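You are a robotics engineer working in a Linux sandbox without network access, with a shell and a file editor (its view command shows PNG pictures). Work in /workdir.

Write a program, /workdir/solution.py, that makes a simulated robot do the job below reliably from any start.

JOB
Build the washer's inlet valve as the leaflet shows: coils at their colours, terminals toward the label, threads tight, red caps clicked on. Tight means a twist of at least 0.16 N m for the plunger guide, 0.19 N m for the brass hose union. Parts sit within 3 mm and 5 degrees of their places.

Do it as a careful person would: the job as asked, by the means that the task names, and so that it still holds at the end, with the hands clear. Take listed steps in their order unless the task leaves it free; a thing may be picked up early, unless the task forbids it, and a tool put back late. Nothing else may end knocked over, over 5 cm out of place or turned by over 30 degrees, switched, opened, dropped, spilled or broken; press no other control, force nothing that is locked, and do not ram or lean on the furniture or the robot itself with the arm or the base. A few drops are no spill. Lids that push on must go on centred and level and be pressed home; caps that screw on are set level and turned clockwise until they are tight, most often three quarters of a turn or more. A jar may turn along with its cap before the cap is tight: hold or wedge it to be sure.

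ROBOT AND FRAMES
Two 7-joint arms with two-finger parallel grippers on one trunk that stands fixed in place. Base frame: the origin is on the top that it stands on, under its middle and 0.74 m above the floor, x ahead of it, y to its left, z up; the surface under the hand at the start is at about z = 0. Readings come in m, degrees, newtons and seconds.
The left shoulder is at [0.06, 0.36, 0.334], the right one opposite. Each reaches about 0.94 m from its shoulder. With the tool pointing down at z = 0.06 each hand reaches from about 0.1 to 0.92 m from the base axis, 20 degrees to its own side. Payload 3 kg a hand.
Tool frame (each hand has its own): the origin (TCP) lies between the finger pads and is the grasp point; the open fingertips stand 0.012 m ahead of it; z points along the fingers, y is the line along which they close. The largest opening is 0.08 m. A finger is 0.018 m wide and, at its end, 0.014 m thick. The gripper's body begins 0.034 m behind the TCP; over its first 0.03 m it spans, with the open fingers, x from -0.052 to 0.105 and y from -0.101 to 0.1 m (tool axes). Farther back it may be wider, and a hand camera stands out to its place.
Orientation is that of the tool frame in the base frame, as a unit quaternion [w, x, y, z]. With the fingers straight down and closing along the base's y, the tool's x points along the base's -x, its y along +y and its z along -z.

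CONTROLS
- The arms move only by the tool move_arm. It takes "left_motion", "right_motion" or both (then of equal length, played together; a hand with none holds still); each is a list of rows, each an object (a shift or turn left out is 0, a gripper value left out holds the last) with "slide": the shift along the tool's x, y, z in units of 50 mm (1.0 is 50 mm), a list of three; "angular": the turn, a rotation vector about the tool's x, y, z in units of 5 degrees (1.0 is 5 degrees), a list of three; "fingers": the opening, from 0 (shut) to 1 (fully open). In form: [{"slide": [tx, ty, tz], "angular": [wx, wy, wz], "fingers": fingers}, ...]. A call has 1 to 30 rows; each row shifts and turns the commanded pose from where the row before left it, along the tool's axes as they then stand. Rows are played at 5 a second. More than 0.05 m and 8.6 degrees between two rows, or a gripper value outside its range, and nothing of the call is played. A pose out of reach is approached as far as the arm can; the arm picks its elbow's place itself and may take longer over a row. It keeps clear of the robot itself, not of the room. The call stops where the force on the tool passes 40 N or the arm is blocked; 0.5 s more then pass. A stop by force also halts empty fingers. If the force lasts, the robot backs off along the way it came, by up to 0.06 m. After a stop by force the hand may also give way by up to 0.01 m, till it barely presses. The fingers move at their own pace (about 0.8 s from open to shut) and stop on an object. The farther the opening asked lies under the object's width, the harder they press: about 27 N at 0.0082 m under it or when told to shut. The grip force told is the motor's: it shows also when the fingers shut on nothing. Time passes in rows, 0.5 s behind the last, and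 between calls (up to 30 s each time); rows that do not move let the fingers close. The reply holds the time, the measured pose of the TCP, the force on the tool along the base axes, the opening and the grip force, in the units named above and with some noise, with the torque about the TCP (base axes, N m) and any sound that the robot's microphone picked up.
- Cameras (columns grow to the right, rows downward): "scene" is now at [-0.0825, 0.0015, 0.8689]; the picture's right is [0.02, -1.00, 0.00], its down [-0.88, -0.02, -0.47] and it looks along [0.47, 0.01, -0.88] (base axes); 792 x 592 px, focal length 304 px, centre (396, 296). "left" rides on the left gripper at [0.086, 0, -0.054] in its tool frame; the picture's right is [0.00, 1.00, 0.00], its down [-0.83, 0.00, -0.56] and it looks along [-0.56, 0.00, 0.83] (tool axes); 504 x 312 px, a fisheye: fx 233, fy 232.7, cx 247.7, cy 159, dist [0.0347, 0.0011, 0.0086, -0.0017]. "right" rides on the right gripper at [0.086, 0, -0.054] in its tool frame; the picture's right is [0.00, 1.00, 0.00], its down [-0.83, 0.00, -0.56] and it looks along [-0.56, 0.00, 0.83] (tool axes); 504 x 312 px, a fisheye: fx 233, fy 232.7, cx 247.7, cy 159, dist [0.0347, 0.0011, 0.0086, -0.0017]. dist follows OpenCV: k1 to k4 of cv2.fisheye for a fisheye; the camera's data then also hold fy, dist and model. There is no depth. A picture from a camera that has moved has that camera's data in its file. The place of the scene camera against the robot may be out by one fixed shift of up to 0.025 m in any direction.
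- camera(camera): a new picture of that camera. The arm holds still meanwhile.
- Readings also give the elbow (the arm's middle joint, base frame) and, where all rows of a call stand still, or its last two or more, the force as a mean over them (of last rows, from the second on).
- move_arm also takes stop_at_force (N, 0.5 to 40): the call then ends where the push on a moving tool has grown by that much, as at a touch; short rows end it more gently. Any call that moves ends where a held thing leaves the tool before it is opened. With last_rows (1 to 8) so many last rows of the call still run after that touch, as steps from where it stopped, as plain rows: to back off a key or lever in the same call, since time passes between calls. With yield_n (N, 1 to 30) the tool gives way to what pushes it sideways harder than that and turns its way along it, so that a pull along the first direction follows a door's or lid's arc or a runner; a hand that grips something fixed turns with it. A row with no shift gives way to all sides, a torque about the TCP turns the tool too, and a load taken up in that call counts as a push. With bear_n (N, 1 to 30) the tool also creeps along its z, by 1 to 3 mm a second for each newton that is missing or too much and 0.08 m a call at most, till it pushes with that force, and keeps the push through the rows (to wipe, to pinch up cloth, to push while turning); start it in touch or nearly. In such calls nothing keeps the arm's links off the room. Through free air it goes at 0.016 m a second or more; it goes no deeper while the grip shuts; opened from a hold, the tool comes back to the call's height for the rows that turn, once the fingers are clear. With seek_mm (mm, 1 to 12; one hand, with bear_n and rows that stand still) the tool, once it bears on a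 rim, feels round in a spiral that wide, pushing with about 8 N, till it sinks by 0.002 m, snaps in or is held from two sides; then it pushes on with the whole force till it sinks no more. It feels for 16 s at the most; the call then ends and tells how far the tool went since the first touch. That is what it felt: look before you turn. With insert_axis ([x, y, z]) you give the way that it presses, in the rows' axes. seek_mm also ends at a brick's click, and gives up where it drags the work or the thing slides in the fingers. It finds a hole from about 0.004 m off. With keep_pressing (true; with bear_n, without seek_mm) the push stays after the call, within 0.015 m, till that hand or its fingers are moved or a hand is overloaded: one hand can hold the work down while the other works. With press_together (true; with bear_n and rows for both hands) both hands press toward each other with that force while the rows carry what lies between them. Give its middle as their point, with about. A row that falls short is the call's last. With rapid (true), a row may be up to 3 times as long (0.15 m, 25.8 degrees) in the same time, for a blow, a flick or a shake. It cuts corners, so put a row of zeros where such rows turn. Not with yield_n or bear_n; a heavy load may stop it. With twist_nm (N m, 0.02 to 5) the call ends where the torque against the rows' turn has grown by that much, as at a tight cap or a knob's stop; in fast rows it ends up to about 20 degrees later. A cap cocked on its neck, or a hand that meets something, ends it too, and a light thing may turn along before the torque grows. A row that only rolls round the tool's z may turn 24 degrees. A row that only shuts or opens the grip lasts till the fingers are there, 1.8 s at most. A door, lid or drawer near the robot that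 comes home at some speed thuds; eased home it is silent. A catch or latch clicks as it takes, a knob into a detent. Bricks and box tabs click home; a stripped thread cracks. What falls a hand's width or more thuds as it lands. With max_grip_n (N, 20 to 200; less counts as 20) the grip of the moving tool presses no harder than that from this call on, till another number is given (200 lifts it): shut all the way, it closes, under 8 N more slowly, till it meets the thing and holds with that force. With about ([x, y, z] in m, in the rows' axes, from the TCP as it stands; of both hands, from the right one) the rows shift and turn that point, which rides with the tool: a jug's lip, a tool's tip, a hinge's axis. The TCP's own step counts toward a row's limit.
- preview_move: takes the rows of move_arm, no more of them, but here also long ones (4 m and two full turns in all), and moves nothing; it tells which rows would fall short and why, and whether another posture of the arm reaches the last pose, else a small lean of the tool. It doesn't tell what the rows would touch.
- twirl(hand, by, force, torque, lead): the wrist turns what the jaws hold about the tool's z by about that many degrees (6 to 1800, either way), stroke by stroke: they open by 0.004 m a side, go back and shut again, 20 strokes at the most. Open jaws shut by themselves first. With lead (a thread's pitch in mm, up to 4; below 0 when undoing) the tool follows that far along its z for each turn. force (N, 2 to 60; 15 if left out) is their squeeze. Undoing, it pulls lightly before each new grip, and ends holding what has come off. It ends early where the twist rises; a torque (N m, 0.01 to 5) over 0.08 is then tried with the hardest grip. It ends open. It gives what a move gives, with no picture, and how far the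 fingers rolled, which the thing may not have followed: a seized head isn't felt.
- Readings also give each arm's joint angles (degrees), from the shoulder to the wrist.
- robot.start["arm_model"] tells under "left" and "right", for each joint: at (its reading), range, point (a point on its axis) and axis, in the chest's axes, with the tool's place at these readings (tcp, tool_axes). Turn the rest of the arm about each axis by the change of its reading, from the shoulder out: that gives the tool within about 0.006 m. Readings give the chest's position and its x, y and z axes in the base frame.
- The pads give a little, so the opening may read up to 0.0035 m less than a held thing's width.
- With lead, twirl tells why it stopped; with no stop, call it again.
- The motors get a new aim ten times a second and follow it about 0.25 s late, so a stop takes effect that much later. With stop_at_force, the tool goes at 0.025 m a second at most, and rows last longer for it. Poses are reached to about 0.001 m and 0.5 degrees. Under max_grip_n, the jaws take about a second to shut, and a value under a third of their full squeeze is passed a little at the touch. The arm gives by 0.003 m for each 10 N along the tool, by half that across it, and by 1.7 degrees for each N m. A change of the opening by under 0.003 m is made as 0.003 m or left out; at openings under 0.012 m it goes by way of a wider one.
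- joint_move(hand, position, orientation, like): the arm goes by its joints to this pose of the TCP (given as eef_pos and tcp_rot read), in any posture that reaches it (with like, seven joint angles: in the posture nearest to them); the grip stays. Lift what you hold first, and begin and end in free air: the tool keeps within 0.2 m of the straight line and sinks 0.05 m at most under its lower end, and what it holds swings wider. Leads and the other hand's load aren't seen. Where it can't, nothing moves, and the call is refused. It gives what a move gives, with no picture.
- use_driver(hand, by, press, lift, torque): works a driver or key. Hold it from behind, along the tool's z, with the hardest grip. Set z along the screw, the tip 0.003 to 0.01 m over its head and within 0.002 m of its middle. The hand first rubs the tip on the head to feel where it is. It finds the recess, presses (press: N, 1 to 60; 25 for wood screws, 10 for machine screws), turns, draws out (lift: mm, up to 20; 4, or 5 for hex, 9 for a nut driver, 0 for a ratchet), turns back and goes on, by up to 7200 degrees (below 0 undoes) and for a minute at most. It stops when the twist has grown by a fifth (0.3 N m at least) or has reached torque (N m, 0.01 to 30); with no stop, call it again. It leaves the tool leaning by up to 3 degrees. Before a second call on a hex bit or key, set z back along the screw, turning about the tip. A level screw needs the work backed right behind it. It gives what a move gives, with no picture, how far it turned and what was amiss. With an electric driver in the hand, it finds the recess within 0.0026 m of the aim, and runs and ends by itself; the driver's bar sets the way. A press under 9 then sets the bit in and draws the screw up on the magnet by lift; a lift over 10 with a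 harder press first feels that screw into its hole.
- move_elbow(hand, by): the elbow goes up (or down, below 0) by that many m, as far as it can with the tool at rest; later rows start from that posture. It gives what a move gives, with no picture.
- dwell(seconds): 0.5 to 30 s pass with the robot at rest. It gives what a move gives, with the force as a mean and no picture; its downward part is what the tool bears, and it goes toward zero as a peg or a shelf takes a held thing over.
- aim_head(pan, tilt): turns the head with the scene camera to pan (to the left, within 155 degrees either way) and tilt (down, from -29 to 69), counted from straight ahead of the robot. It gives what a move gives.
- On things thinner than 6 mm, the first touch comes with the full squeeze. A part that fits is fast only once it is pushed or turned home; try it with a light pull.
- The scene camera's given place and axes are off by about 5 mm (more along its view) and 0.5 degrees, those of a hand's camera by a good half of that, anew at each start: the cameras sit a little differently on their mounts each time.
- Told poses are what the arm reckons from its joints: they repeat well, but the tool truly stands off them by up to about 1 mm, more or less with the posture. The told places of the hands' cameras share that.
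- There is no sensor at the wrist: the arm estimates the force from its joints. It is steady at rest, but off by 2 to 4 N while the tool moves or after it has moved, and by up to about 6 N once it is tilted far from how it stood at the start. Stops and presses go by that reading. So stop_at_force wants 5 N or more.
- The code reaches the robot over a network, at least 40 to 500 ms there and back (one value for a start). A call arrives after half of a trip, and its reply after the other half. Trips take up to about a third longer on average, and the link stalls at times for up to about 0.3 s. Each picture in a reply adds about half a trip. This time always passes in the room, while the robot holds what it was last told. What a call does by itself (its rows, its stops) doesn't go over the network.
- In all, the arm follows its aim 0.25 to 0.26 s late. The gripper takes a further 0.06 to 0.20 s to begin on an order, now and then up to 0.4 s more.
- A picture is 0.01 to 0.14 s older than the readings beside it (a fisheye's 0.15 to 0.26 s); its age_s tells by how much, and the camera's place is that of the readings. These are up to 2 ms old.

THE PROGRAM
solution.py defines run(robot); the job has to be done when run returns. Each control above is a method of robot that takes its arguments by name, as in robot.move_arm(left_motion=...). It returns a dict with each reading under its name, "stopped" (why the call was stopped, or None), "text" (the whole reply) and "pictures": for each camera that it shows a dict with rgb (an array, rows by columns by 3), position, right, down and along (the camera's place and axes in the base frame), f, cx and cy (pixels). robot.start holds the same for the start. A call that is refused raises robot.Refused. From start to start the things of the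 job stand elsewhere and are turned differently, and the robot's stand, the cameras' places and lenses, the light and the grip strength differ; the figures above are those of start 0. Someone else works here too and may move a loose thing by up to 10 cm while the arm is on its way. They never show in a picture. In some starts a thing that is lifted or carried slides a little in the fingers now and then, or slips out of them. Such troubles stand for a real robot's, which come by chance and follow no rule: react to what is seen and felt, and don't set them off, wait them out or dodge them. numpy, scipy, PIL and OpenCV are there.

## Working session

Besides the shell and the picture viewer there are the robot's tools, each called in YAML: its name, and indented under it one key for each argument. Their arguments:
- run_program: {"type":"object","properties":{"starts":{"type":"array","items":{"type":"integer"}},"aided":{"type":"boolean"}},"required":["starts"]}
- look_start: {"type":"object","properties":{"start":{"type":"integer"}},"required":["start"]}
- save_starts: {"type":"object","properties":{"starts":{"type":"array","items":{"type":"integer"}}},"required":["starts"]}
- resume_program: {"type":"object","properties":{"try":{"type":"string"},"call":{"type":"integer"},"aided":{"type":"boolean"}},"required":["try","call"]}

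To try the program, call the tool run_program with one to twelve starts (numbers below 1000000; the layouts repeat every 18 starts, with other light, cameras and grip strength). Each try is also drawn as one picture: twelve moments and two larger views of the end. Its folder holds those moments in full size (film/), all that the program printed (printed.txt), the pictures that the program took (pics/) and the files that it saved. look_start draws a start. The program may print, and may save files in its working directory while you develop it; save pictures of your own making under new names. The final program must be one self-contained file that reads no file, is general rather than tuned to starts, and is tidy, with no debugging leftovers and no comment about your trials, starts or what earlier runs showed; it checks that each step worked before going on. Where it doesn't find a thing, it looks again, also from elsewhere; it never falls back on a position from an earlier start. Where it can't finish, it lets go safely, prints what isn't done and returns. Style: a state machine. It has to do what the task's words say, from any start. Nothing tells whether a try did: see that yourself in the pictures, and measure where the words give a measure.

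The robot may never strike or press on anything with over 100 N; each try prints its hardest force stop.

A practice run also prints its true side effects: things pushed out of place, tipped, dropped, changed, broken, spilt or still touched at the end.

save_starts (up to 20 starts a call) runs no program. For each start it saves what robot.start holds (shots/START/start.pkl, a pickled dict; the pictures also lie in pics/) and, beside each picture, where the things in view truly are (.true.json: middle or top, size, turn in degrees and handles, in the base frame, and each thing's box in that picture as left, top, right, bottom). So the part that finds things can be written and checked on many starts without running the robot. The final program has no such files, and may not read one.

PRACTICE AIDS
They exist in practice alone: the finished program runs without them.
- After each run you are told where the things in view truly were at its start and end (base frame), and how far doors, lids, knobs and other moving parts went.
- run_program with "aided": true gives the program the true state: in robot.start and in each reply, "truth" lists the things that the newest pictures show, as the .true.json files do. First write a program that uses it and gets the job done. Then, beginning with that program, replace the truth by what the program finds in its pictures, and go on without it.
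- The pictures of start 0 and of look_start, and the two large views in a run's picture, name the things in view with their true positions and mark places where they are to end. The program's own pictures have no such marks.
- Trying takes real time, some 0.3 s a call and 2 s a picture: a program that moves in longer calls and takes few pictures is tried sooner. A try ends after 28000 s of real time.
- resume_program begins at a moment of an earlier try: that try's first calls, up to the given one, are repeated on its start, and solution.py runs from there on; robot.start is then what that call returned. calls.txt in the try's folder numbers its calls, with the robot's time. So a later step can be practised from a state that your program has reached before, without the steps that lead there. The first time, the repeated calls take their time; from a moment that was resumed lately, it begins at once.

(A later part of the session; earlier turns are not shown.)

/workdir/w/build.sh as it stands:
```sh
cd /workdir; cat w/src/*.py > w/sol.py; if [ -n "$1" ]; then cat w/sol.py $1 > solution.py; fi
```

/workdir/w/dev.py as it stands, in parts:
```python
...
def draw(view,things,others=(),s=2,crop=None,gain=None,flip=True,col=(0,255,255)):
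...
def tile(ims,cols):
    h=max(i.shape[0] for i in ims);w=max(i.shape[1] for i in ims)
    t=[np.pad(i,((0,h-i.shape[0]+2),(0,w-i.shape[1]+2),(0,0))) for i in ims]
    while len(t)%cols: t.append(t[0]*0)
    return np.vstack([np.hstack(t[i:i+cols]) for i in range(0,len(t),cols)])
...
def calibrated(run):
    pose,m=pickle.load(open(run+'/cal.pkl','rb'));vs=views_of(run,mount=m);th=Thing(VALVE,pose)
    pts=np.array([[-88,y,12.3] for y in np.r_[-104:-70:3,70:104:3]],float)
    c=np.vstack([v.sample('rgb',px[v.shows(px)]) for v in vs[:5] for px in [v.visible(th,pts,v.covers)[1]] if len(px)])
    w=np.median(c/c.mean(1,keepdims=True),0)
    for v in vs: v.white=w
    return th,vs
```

```bash
cd /workdir; cat w/dev.py w/t2.py w/t8.py w/t10.py w/r_data.py
```

```text
import sys,json,glob,time,pickle,os
sys.path.insert(0,'/workdir/w')
os.system('bash /workdir/w/build.sh')
from sol import *
import sol
np.set_printoptions(suppress=True,precision=2,linewidth=170)
def pic(f):
    f=f.rsplit('.',1)[0] if f.endswith(('.png','.json')) else f
    d=json.load(open(f+'.json'));d['rgb']=cv2.imread(f+'.png')[...,::-1].copy();return d
def draw(view,things,others=(),s=2,crop=None,gain=None,flip=True,col=(0,255,255)):
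    im=view.rgb[...,::-1].astype(np.float32)
    if crop is not None:
        c=view.project(crop[0]).astype(int);r=crop[1]
        im=cv2.getRectSubPix(im,(2*r+1,2*r+1),(float(c[0]),float(c[1])));o=c-r
    else: o=np.zeros(2)
    g=gain or 230/np.percentile(im,98)
    im=cv2.resize(np.clip(im*g,0,255).astype(np.uint8),None,fx=s,fy=s,interpolation=cv2.INTER_CUBIC)
    for t in things:
        _,px,_=view.edges(t,others)
        for p in ((px-o+0.5)*s-0.5): cv2.circle(im,(int(round(p[0])),int(round(p[1]))),0 if s<5 else 1,col,-1)
    return im[::-1,::-1].copy() if flip and view.dist is not None else im
def tile(ims,cols):
    h=max(i.shape[0] for i in ims);w=max(i.shape[1] for i in ims)
    t=[np.pad(i,((0,h-i.shape[0]+2),(0,w-i.shape[1]+2),(0,0))) for i in ims]
    while len(t)%cols: t.append(t[0]*0)
    return np.vstack([np.hstack(t[i:i+cols]) for i in range(0,len(t),cols)])
def label(im,t): cv2.putText(im,str(t),(3,13),0,0.45,(0,0,255),1);return im
def views_of(run,side='right',mount=None):
    out=[]
    for f in sorted(glob.glob(f'{run}/pics/*{side}.png'))[1:]:
        v=View(pic(f),mount);v.tool=v.told@inverse(CAM);v.name=f
        v.covers=[Thing(fingers_shape(80),v.tool)]
        out.append(v)
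    return out
CAM=shift(86,0,-54);CAM[:3,:3]=Rotation.from_matrix(np.array([[0,-0.829,-0.559],[1,0,0],[0,-0.559,0.829]])).as_matrix()
def residuals(obs,reach=2.5,centred=False):
    """obs: list of (view, thing, others). Per-curve corrections."""
    data={}
    for view,th,others in obs:
        rows,found,normals,w=view.trace(th,[*others,*view.covers],reach)
        if not len(rows): continue
        def e(p): return np.sum((view.project(apply(th.pose,p))-found)*normals,1)
        p=rows[:,:3];e0=e(p)
        rad=np.column_stack([rows[:,4],-rows[:,3],0*rows[:,3]])
        for i in np.flatnonzero(rows[:,6]<0):
            c=th.shape.cones[int(-1-rows[i,6])];d=p[i,:2]-c[:2];rad[i,:2]=d/length(d)
        J=np.column_stack([(e(p+0.01*d)-e0)/0.01 for d in (np.array([1,0,0]),np.array([0,1,0]),np.array([0,0,1]),rad)])
        for k in np.unique(rows[:,6]):
            m=rows[:,6]==k;data.setdefault(int(k),[]).append(np.column_stack([J[m],e0[m],w[m]]))
    sh=obs[0][1].shape
    for k in sorted(data):
        D=np.vstack(data[k]);J,e0,w=D[:,:4].copy(),D[:,4],D[:,5]
        if k>=0:
            pts=sh.edges[sh.edges[:,6]==k];c=pts[:,:3].mean(0);line=np.ptp(pts[:,3:6],axis=0).max()<1e-6
            name=f'line {c} dir {pts[0,3:6].round().astype(int)}' if line else f'ring {c} r {length(pts[0,:3]-c):.2f}'
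            if line: J[:,3]=0
        else: name=f'side {np.array(sh.cones[-1-k])}';J[:,2]=0
        if centred and not name.startswith('line'): J[:,:2]=0
        x=np.zeros(4)
        for s in (1.5,1,1,0.7,0.7,0.7,0.7):
            W=w/(1+((e0+J@x)/s)**2)**2;x=-np.linalg.solve((J.T*W)@J+np.eye(4)*0.5,(J.T*W)@e0)
        r=e0+J@x
        print(f'{k:3d} {name:62s} d {x}  n {len(w):5d} w {w.mean():.2f} in {np.sum(w*(abs(r)<0.7))/w.sum():.2f}')
NAMES={'rubber diaphragm':'diaphragm','steel plunger':'plunger','plunger guide':'guide','push cap':'cap','flow limiter':'limiter','mesh strainer':'strainer','brass hose union':'union','clamp bar':'bar'}
def truth(start):
    ts={}
    for f in glob.glob(f'shots/{start%18}/pics/*.true.json'):
        for t in json.load(open(f))['things']: ts[(t['name'],tuple(t['centre']))]=t
    out=[]
    for t in ts.values():
        k=NAMES.get(t['name'],t['name'])
        if k not in SHAPES: continue
        c=np.array(t['centre'])*1000;P=shift(c[0],c[1],t['foot_top_z'][0]*1000)@turn('z',t['yaw']+90)
        if 'coil' in k: P=P@shift(6.5)
        out.append((k,P))
    def add(k,P):
        if not any(apart(P,Q)<8 for _,Q in out): out.append((k,P))
    d=min([P for k,P in out if k=='diaphragm'],key=lambda P:P[0,3])@turn('z',180)
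    for k,u,v in [('plunger',21,-66),('plunger',71,-66),('plunger',121,-66),('strainer',191,-66),('union',198,0)]: add(k,d@shift(u,v))
    d=min([P for k,P in out if k=='guide'],key=lambda P:P[0,3])@turn('z',180)
    for k,u,v in [('cap',200,0),('cap',208,-60)]: add(k,d@shift(u,v))
    return out
def start_of(run): return int(run.split('start')[-1])
def calibrated(run):
    pose,m=pickle.load(open(run+'/cal.pkl','rb'));vs=views_of(run,mount=m);th=Thing(VALVE,pose)
    pts=np.array([[-88,y,12.3] for y in np.r_[-104:-70:3,70:104:3]],float)
    c=np.vstack([v.sample('rgb',px[v.shows(px)]) for v in vs[:5] for px in [v.visible(th,pts,v.covers)[1]] if len(px)])
    w=np.median(c/c.mean(1,keepdims=True),0)
    for v in vs: v.white=w
    return th,vs
from dev import *
import re
obs=[]
for run in sorted(glob.glob('runs/02[12]_*')):
    t=time.time()
    vs=views_of(run)[:5]
    g=np.array([float(x) for x in re.findall(r'-?\d+\.?\d*',open(run+'/printed.txt').read().split('[')[1].split(']')[0])])
    V=valve_shape();seeds=[];sc=[]
    for v in vs:
        best=[]
        for yaw in (-3,0,3):
            P,S=scan(v,V,turn('z',yaw),g[:2]-30,g[:2]+30,1.5,20);S=np.nan_to_num(S);i=np.unravel_index(S.argmax(),S.shape);best.append((S[i],yaw,P[i]))
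        s,yaw,p=max(best,key=lambda b:b[0]);sc.append(s)
        th=Thing(V,shift(*p)@turn('z',yaw));fit(th,[v],[3,3,3,.5,.5,2],reaches=(5,4,3,2,1.5));seeds.append(th)
    t1=time.time()-t
    th=Thing(V,shift(*seeds[0].pose[:2,3])@turn('z',rotation_vector(seeds[0].pose)[2]))
    m=fit(th,vs,[5,5,0,0,0,2],reaches=(20,3,2,1.2,1.2),mount=np.eye(4),seeds=seeds)
    print(run,np.array(sc),th.pose[:3,3],rotation_vector(th.pose),'mount',m[:3,3],rotation_vector(m),round(t1,1),round(time.time()-t,1))
    for v in vs:
        t2=Thing(V,th.pose.copy());fit(t2,[v],[1,1,1,0,0,.3],reaches=(2,1.2));print('   ',t2.pose[:3,3]-th.pose[:3,3],end='')
    print()
    pickle.dump((th.pose,m),open(run+'/cal.pkl','wb'))
    obs+=[(v,th,[]) for v in vs]
residuals(obs,2)
from dev import *
ims=[]
for run in sorted(glob.glob('runs/02[12]_*')):
    th,vs=calibrated(run)
    x,y=np.meshgrid(np.arange(350,-300,-2.),np.arange(560,-560,-2.),indexing='ij')
    P=apply(th.pose,np.dstack([x,y,0*x]));B=[];T=[];W=[]
    for v in vs:
        px=v.project(P);w=v.shows(px)*(length(P-v.eye)<480)
        w=w*~v.covers[0].hides(P.reshape(-1,3),v.eye,2).reshape(x.shape)
        B.append(v.sample('bench',px)*w);T.append(v.sample('tray',v.project(P+[0,0,8]))*w*length(P-v.eye)**-4);W.append(w*length(P-v.eye)**-4)
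    b=np.max([cv2.blur(q,(3,3)) for q in B],0);t=np.sum(T,0)/(np.sum(W,0)+1e-20)
    ims.append(label((np.dstack([t,b,(np.sum(W,0)==0)*0.4])*255).astype(np.uint8),run))
cv2.imwrite('w/a.png',tile(ims,3))
from dev import *
for run in sorted(glob.glob('runs/02[12]_*')):
    valve,vs=calibrated(run);T=truth(start_of(run));t=time.time();print(run)
    pts=np.array([P[:3,3] for k,P in T if k!='bar'])
    places=grid(pts[:,:2].min(0)-40,pts[:,:2].max(0)+40,1.5)+[0,0,4]
    places=places[np.min(length(places[:,None]-pts),1)<55]
    vs=vs[5:]
    for kind,n in [('diaphragm',3),('plunger',3),('strainer',1),('guide',3),('union',1)]:
        out=[]
        for sc,th in spot(vs,SHAPES[kind],[np.eye(4)],places,n+3):
            k,P=min(T,key=lambda t:apart(t[1],th.pose));d=apart(P,th.pose)
            out.append(f'{sc:.2f}'+(f'({d:.1f})' if k==kind and d<5 else f'[{k[:4]} {d:.0f}]'))
        print(f'   {kind:10s}',*out)
    for k,P in T:
        if 'coil' in k:
            pl=grid(P[:2,3]-3,P[:2,3]+3,1.5)+[0,0,4]
            print('   ',k,np.array([spot(vs,SHAPES[k],[turn('z',heading(P[:,0])+q)]*2,pl)[0][0] for q in (0,90,180,270)]),end='')
    print(' ',round(time.time()-t,1))

def viewpoint(arm,target,distance,yaw,tilt):
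    pose=tool_pose((0,0,0),yaw,tilt)
    return shift(*np.array(target)-apply(pose,LENS+distance*(LENS_AXIS+np.array([0.1,0,0.05]))))@pose
def run(robot):
    L,R=Arm(robot,'left'),Arm(robot,'right');V=valve_shape();rel=Relief([]);H=hand_points(80)
    def go(A,g,low=0):
        p=A.route(A.pose,g,rel,H,low);st=A.follow(p+[g,g],80)
        if st or length(A.pose[:3,3]-g[:3,3])>4: print('SHORT',A.side,g[:3,3].round(),A.pose[:3,3].round(),st,A.reading[A.side+'_joint angles'])
    def find(pic):
        P,S=scan(View(pic),V,np.eye(4),(200,-750),(600,750),3,100);S=np.nan_to_num(S);i=np.unravel_index(S.argmax(),S.shape);return S[i],P[i]
    go(L,tool_pose((330,620,330),40))
    sc,v=find(robot.start['pictures']['scene'])
    if sc<0.28:
        go(R,tool_pose((420,-50,380),40));sc,v=find(robot.camera(camera='scene')['pictures']['scene'])
    print('valve',sc,v)
    for k,(dx,dy,z) in enumerate([(0,0,200),(10,45,160),(20,-45,160),(40,0,160),(-10,0,150)]):
        mid=heading(v[:2]-R.shoulder)+45
        yaw=mid+[-130,-65,0,65,130][k]
        go(R,tool_pose((v[0]+dx,v[1]+dy,z),yaw),200 if k==0 else 0);R.look()
    for dx,dy in [(-130,240),(40,240),(40,-240),(-130,-240)]:
        t=np.array([v[0]+dx,v[1]+dy,0]);c=[]
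        for yaw in range(-180,180,15):
            for tilt in (0,15,30):
                g=viewpoint(R,t,250,yaw,tilt)
                c.append((abs(R.split(g)[0]-R.split(R.pose)[0])+apart(g,R.pose)+tilt*3+1e4*(max(0,R.strain(g)-0.4)+max(0,g[0,3]-470)/50+max(0,250-length(g[:2,3]-L.shoulder))/50),yaw,tilt,g))
        g=min(c,key=lambda x:x[0])[3];go(R,g);R.look()
    robot.camera(camera='scene')
```

```bash
cd /workdir; cat w/mech.py | head -150; cat w/r_servo.py | head -60; ls runs | tail -20
```

```text
V=np.array([0.3654,0.0001,0]);VR=Rz(0.2)
def vp(x,y): return V+VR@np.array([x,y,0])/1000
SEAT=[vp(0,58.3),vp(0,0),vp(0,-58.3)]
def tcp(xy,ztip,yaw,tilt=0):
    t=np.radians(abs(tilt));R=ori(yaw,tilt)
    low=0.012*np.cos(t)+0.009*np.sin(t)
    p=np.array([xy[0],xy[1],ztip+low])
    h=R[:,2].copy();h[2]=0
    return p-h*0.0035,R
def servo(A,p,tol=0.3,n=5):
    for i in range(n):
        e=(p-A.p);e[2]=0
        if np.linalg.norm(e)*1000<tol: break
        A.go(A.cp+e*0.8,still=1)
    print('   servo',i,np.round((A.p-p)*1000,1))
def travel(A,p,R,h=0.17,**kw):
    a=A.cp.copy();a[2]=max(a[2],h);b=np.array(p);b[2]=max(b[2],h)
    ps=A.path(a);ps+=A.path(b,R,p0=a);ps+=A.path(p,R,p0=b,R0=R)
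    A.play(ps,**kw)
    if np.linalg.norm(A.p-p)>0.003: print('SHORT',A.r['text'][:300]);A.say('short');raise SystemExit
def pick(A,xy,ztip,yaw,tilt,d,sq=0.010):
    p,R=tcp(xy,ztip,yaw,tilt)
    travel(A,p+0.05*Z,R,fingers=(d+0.016)/0.08);A.pic()
    A.go(p,step=0.015,still=1);servo(A,p)
    A.play([(A.cp,A.cR)],fingers=max(0,(d-sq))/0.08);A.say('grip')
    A.go(A.cp+0.03*Z,step=0.01);A.pic()
def place(A,xy,zclear,zlow,yaw,tilt,d,force=6,release=True):
    p,R=tcp(xy,zclear,yaw,tilt)
    travel(A,p+0.02*Z,R);A.go(p,step=0.01,still=1);servo(A,p);A.pic()
    A.go(A.cp-(zclear-zlow)*Z,step=0.002,stop_at_force=force);A.say('touch')
    print('   ztip',(A.p[2]-p[2]+zclear)*1000)
    if release: let(A,d)
def let(A,d):
    A.play([(A.cp,A.cR)],fingers=(d+0.006)/0.08);A.say('open')
    A.go(A.cp+0.06*Z,step=0.015);A.pic()
def park(A):
    s=1 if A.side=='left' else -1
    A.go(A.cp+Z*max(0,0.25-A.cp[2]));A.go([0.4,s*0.3,0.3],ori(0));A.go([0.33,s*0.62,0.33],ori(s*40))
def truth(A):
    for t in A.r.get('truth',[]): print('  T',t['name'],t['centre'],t['foot_top_z'],t['yaw'],t['tilt'],{k:v for k,v in t.items() if k not in('name','centre','foot_top_z','yaw','tilt','size','box')})
def brief(r):
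    print({k:v for k,v in r.items() if k in('time',SIDE+'_eef_pos',SIDE+'_torque',SIDE+'_wrist_force',SIDE+'_gripper_width','stopped') or not k.startswith(('left','right','chest','head','text','pictures','truth','stops so'))})
def tr(A,name,near=0.15):
    for t in A.r.get('truth',[]):
        if name in t['name'] and np.linalg.norm(np.array(t['centre'][:2])-V[:2])<near: print('  T',t['name'],t['centre'],t['foot_top_z'],t['yaw'],t['tilt'],{k:v for k,v in t.items() if k not in('name','centre','foot_top_z','yaw','tilt','size','box')})
def screw(A,tq,lead=2.0):
    for i in range(3):
        r=A.robot.twirl(hand=A.side,by=1800,force=60,torque=tq,lead=lead);brief(r);A.r=r;A.sync()
        if r['stopped']: break
    r=A.robot.twirl(hand=A.side,by=45,force=60,torque=tq,lead=lead);brief(r);A.r=r;A.sync()
def yaw_of(A): 
    R=A.R@DOWN.T;return np.degrees(np.arctan2(R[1,0],R[0,0]))


def run(robot):
    np.set_printoptions(suppress=True,precision=1,linewidth=220)
    L,R=Arm(robot,'left'),Arm(robot,'right');rel=Relief([]);H=hand_points(80)
    c=[R.pose]
    def mv(poses,**kw):
        rows=[]
        for p in poses:
            s=inverse(c[0])@p;rows.append({'slide':(s[:3,3]/50).tolist(),'angular':(rotation_vector(s)/5).tolist()});c[0]=p
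        for i in range(0,len(rows),30): R.call('move_arm',right_motion=rows[i:i+30],**kw)
        return R.pose[:3,3]-c[0][:3,3]
    def rot(): return (rotation_vector(R.pose@inverse(c[0]))*10).round()
    L.follow(L.route(L.pose,tool_pose((330,620,330),40),rel,H))
    for p,yaw in (((365,58,160),90),((365,-58,160),-60),((303,0,160),0)):
        g=tool_pose(p,yaw);print(p,yaw,'land',mv(R.route(c[0],g,rel,H,200)),rot())
        print(' x steps',*[mv([shift(0.15*(i+1))@g]) for i in range(9)])
        print(' kick z3',*[mv([shift(z=3)@g,g]) for i in range(4)],rot())
        print(' kick z10',*[mv([shift(z=10)@g,g]) for i in range(4)],rot())
        print(' kick x3',*[mv([shift(3)@g,g]) for i in range(2)],*[mv([shift(-3)@g,g]) for i in range(2)],*[mv([shift(0,3)@g,g]) for i in range(2)],rot())
        print(' down2',*[mv([shift(z=-2*i-2)@g]) for i in range(8)],rot())
        print(' down slow',*[mv([shift(z=-16-4*i-j)@g for j in (1,2,3,4)],stop_at_force=8) for i in range(6)],rot())
019_start10
019_start13
019_start15
019_start16
019_start3
019_start5
019_start7
019_start8
019_start9
020_start1
021_start1
022_start10
022_start13
022_start15
022_start3
022_start5
022_start7
022_start8
023_start1
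024_start1
```

View /workdir/start0/pics/000_scene.png

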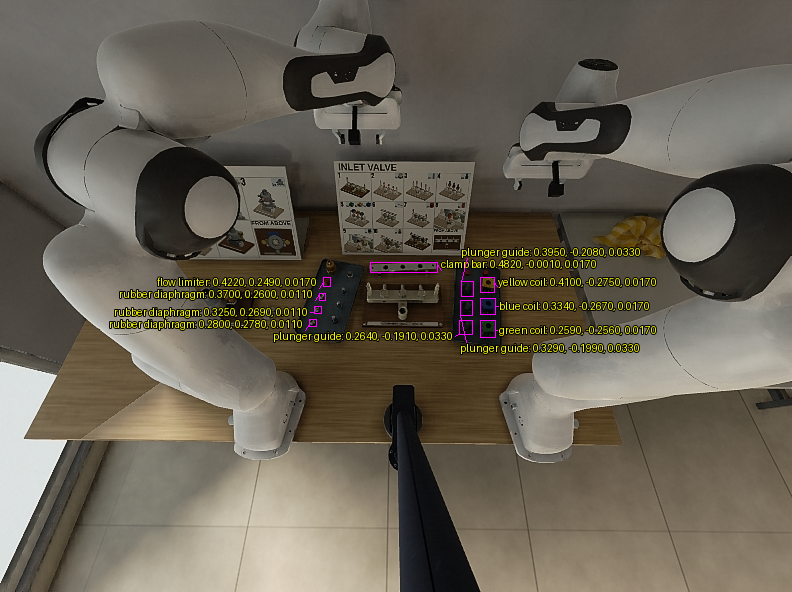

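```bash
cd /workdir; cat > w/t12.py <<'E'
from dev import *
th,vs=calibrated('runs/021_start1')
cv2.imwrite('w/a.png',tile([draw(v,[],s=1) for v in vs],3))
E
python3 w/t12.py; cat w/lib1.py | head -5; ls runs/021_start1 runs/021_start1/film | head -30
```

```text
import numpy as np, cv2, pickle
from scipy.spatial.transform import Rotation as Rot
np.set_printoptions(suppress=True,precision=4,linewidth=160)
DOWN=np.array([[-1.,0,0],[0,1,0],[0,0,-1]])
def q2R(q): return Rot.from_quat([q[1],q[2],q[3],q[0]]).as_matrix()
runs/021_start1:
cal.pkl
calls.txt
film
film.png
pics
printed.txt
solution.py

runs/021_start1/film:
00_0s.png
01_5s.png
02_5s.png
03_13s.png
04_19s.png
05_19s.png
06_30s.png
07_30s.png
08_38s.png
09_41s.png
10_41s.png
11_41s.png
```

View /workdir/w/a.png

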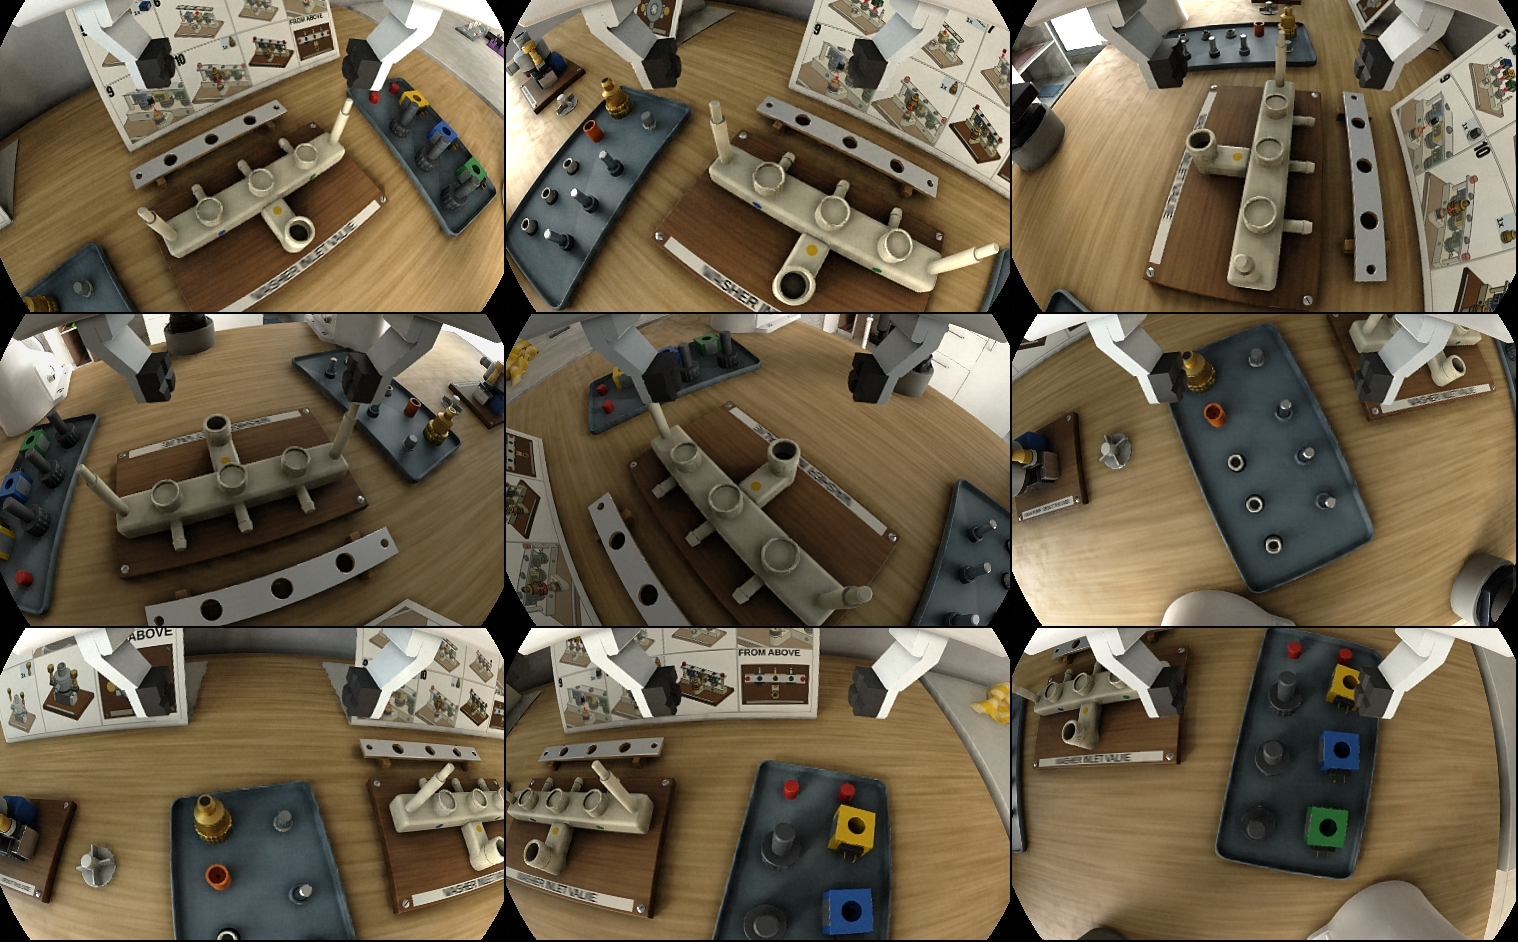

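View /workdir/w/lf_all.png

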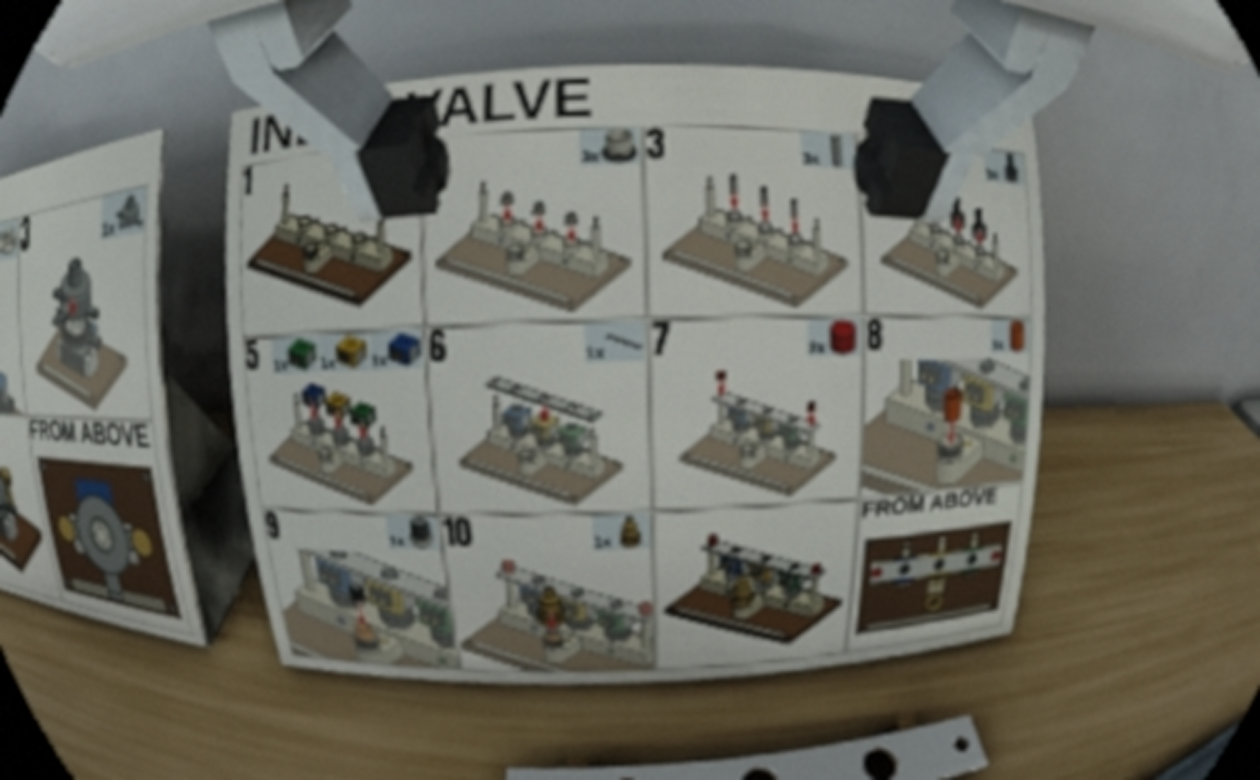

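```bash
cd /workdir; grep -h -i "rolled\|twist" runs/0*/printed.txt | cut -c1-420 | awk '!s[substr($0,60,60)]++' | head -14; echo; grep -h -i "heard\|snap\|seek\|left the tool" runs/0*/printed.txt | cut -c1-420 | head -12
```

```text
fingers rolled: 720.0
{'stopped': None, 'time': 292.6, 'left_eef_pos': [0.3647, 0.0585, 0.0913], 'left_wrist_force': [-1.6, 0.2, -0.9], 'left_torque': [0.1, -0.13, 0.08], 'left_gripper_width': 0.0255, 'stops so far': '1, the hardest at 40 N', 'fingers rolled': 180.0, 'strokes': 2}
{'stopped': None, 'time': 311.7, 'left_eef_pos': [0.3648, 0.0583, 0.0908], 'left_wrist_force': [-1.4, -0.4, -0.3], 'left_torque': [0.01, -0.13, -0.01], 'left_gripper_width': 0.0255, 'stops so far': '1, the hardest at 40 N', 'fingers rolled': 180.0, 'strokes': 2}
{'stopped': None, 'time': 330.2, 'left_eef_pos': [0.3648, 0.0582, 0.0904], 'left_wrist_force': [-0.9, 0.2, -0.5], 'left_torque': [0.03, -0.04, -0.14], 'left_gripper_width': 0.0255, 'stops so far': '1, the hardest at 40 N', 'fingers rolled': 180.0, 'strokes': 2}
{'stopped': None, 'time': 350.8, 'left_eef_pos': [0.3645, 0.0587, 0.09], 'left_wrist_force': [-1.6, -0.1, -0.7], 'left_torque': [0.06, -0.15, -0.03], 'left_gripper_width': 0.0252, 'stops so far': '1, the hardest at 40 N', 'fingers rolled': 180.0, 'strokes': 2}
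{'stopped': None, 'time': 372.2, 'left_eef_pos': [0.367, 0.0573, 0.0898], 'left_wrist_force': [-1.1, -0.4, -0.6], 'left_torque': [0.14, -0.16, 0.04], 'left_gripper_width': 0.0255, 'stops so far': '1, the hardest at 40 N', 'fingers rolled': 180.0, 'strokes': 2}
{'stopped': None, 'time': 393.9, 'left_eef_pos': [0.3639, 0.059, 0.0911], 'left_wrist_force': [-1.0, -0.6, -0.3], 'left_torque': [0.05, -0.14, -0.15], 'left_gripper_width': 0.0255, 'stops so far': '1, the hardest at 40 N', 'fingers rolled': 180.0, 'strokes': 2}
{'stopped': 'the twist at the wrist rose to the torque asked for', 'time': 334.7, 'left_eef_pos': [0.365, 0.0583, 0.0892], 'left_wrist_force': [-2.3, 0.0, -0.5], 'left_torque': [0.09, -0.14, -0.05], 'left_gripper_width': 0.0252, 'fingers rolled': 619.0, 'strokes': 6}
stopped: the twist at the wrist rose to the torque asked for
{'stopped': 'the twist at the wrist rose to the torque asked for', 'time': 347.8, 'left_eef_pos': [0.3651, 0.0584, 0.089], 'left_wrist_force': [-1.3, -0.4, -0.2], 'left_torque': [0.16, -0.11, -0.01], 'left_gripper_width': 0.0252, 'fingers rolled': 2.0, 'strokes': 2}
{'stopped': 'the twist at the wrist rose to the torque asked for', 'time': 361.0, 'left_eef_pos': [0.3651, 0.059, 0.0887], 'left_wrist_force': [-1.9, 0.3, 0.1], 'left_torque': [0.07, -0.14, -0.05], 'left_gripper_width': 0.0252, 'fingers rolled': 2.0, 'strokes': 2}
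{'stopped': None, 'time': 370.6, 'left_eef_pos': [0.3642, 0.0574, 0.0892], 'left_wrist_force': [-0.8, -0.8, -1.0], 'left_torque': [0.04, -0.1, -0.05], 'left_gripper_width': 0.0252, 'fingers rolled': 90.0, 'strokes': 2}
{'stopped': None, 'time': 387.1, 'left_eef_pos': [0.3649, 0.0581, 0.0889], 'left_wrist_force': [-1.5, -0.4, 0.1], 'left_torque': [-0.01, -0.3, -0.05], 'left_gripper_width': 0.0252, 'fingers rolled': 90.0, 'strokes': 2}
{'stopped': None, 'time': 495.0, 'left_eef_pos': [0.3651, 0.0003, 0.0921], 'left_wrist_force': [-2.0, -0.6, -1.1], 'left_torque': [0.05, -0.21, 0.0], 'left_gripper_width': 0.0252, 'fingers rolled': 1140.0, 'strokes': 7}

bear12 t 840.1 p [ 364.8 -101.5  110.6] e [0. 0. 0.] [0. 0. 0.] F [-8.2  4.4 10.5] T [0.12, -0.02, 0.02] w 0.015 36.5  {'heard': 'snap', 'stops so far': '1, the hardest at 40 N'}
163 flow limiter g [ 2  0 11] t0 w17.5  | l [ 1  0 12] t0 w17.5  | u [ 1  0 11] t0 w17.5  | c [ 0 -1 92] t18 w17.9  stopped in row 1 (right hand): the held thing left the tool; the commanded pose is now the measured one
```

```bash
cd /workdir; grep -l "seek_mm" runs/*/solution.py | head; grep -h -B3 -A6 "seek_mm" $(grep -l "seek_mm" runs/*/solution.py | tail -1) | head -40; grep -h -A14 "by=80" $(grep -l "by=80" runs/*/solution.py | tail -1) | head -30; cat shots/0/pics/000_scene.true.json | head -c 900
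```

```text
        r=robot.twirl(hand='right',by=80,force=30,torque=0.3,lead=2.0);brief(r);L.r=r;L.sync();tr(L,'union');print(yaw_of(L))
        L.go(L.cp,ori(40),ang=20)
        if r['stopped']: break
    r=robot.twirl(hand='right',by=40,force=60,torque=0.3,lead=2.0);brief(r);L.r=r;L.sync();tr(L,'union');print(yaw_of(L))
    L.go(L.cp,ori(0),ang=20)
    L.go(L.cp+0.06*Z);L.pic();L.go(L.cp);tr(L,'')
{"time_s": 0.0, "things": [{"name": "rubber diaphragm", "centre": [0.28, 0.278, 0.011], "size": [0.02, 0.02, 0.014], "yaw": 78.0, "tilt": 0, "foot_top_z": [0.004, 0.018], "box": [309, 319, 316, 326]}, {"name": "steel plunger", "centre": [0.286, 0.209, 0.021], "size": [0.01, 0.01, 0.034], "yaw": 78.0, "tilt": 0, "foot_top_z": [0.004, 0.038]}, {"name": "blue coil", "centre": [0.334, -0.267, 0.017], "size": [0.036, 0.049, 0.026], "yaw": -90.0, "tilt": 0, "foot_top_z": [0.004, 0.03], "box": [480, 298, 495, 314]}, {"name": "rubber diaphragm", "centre": [0.325, 0.269, 0.011], "size": [0.02, 0.02, 0.014], "yaw": 78.0, "tilt": 0, "foot_top_z": [0.004, 0.018], "box": [314, 306, 321, 313]}, {"name": "steel plunger", "centre": [0.335, 0.199, 0.021], "size": [0.01, 0.01, 0.034], "yaw": 78.0, "tilt": 0, "foot_top_z": [0.004, 0.038]}, {"name": "yellow coil", "centre": [0.41, -0.275, 0.017], "size": [0
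```

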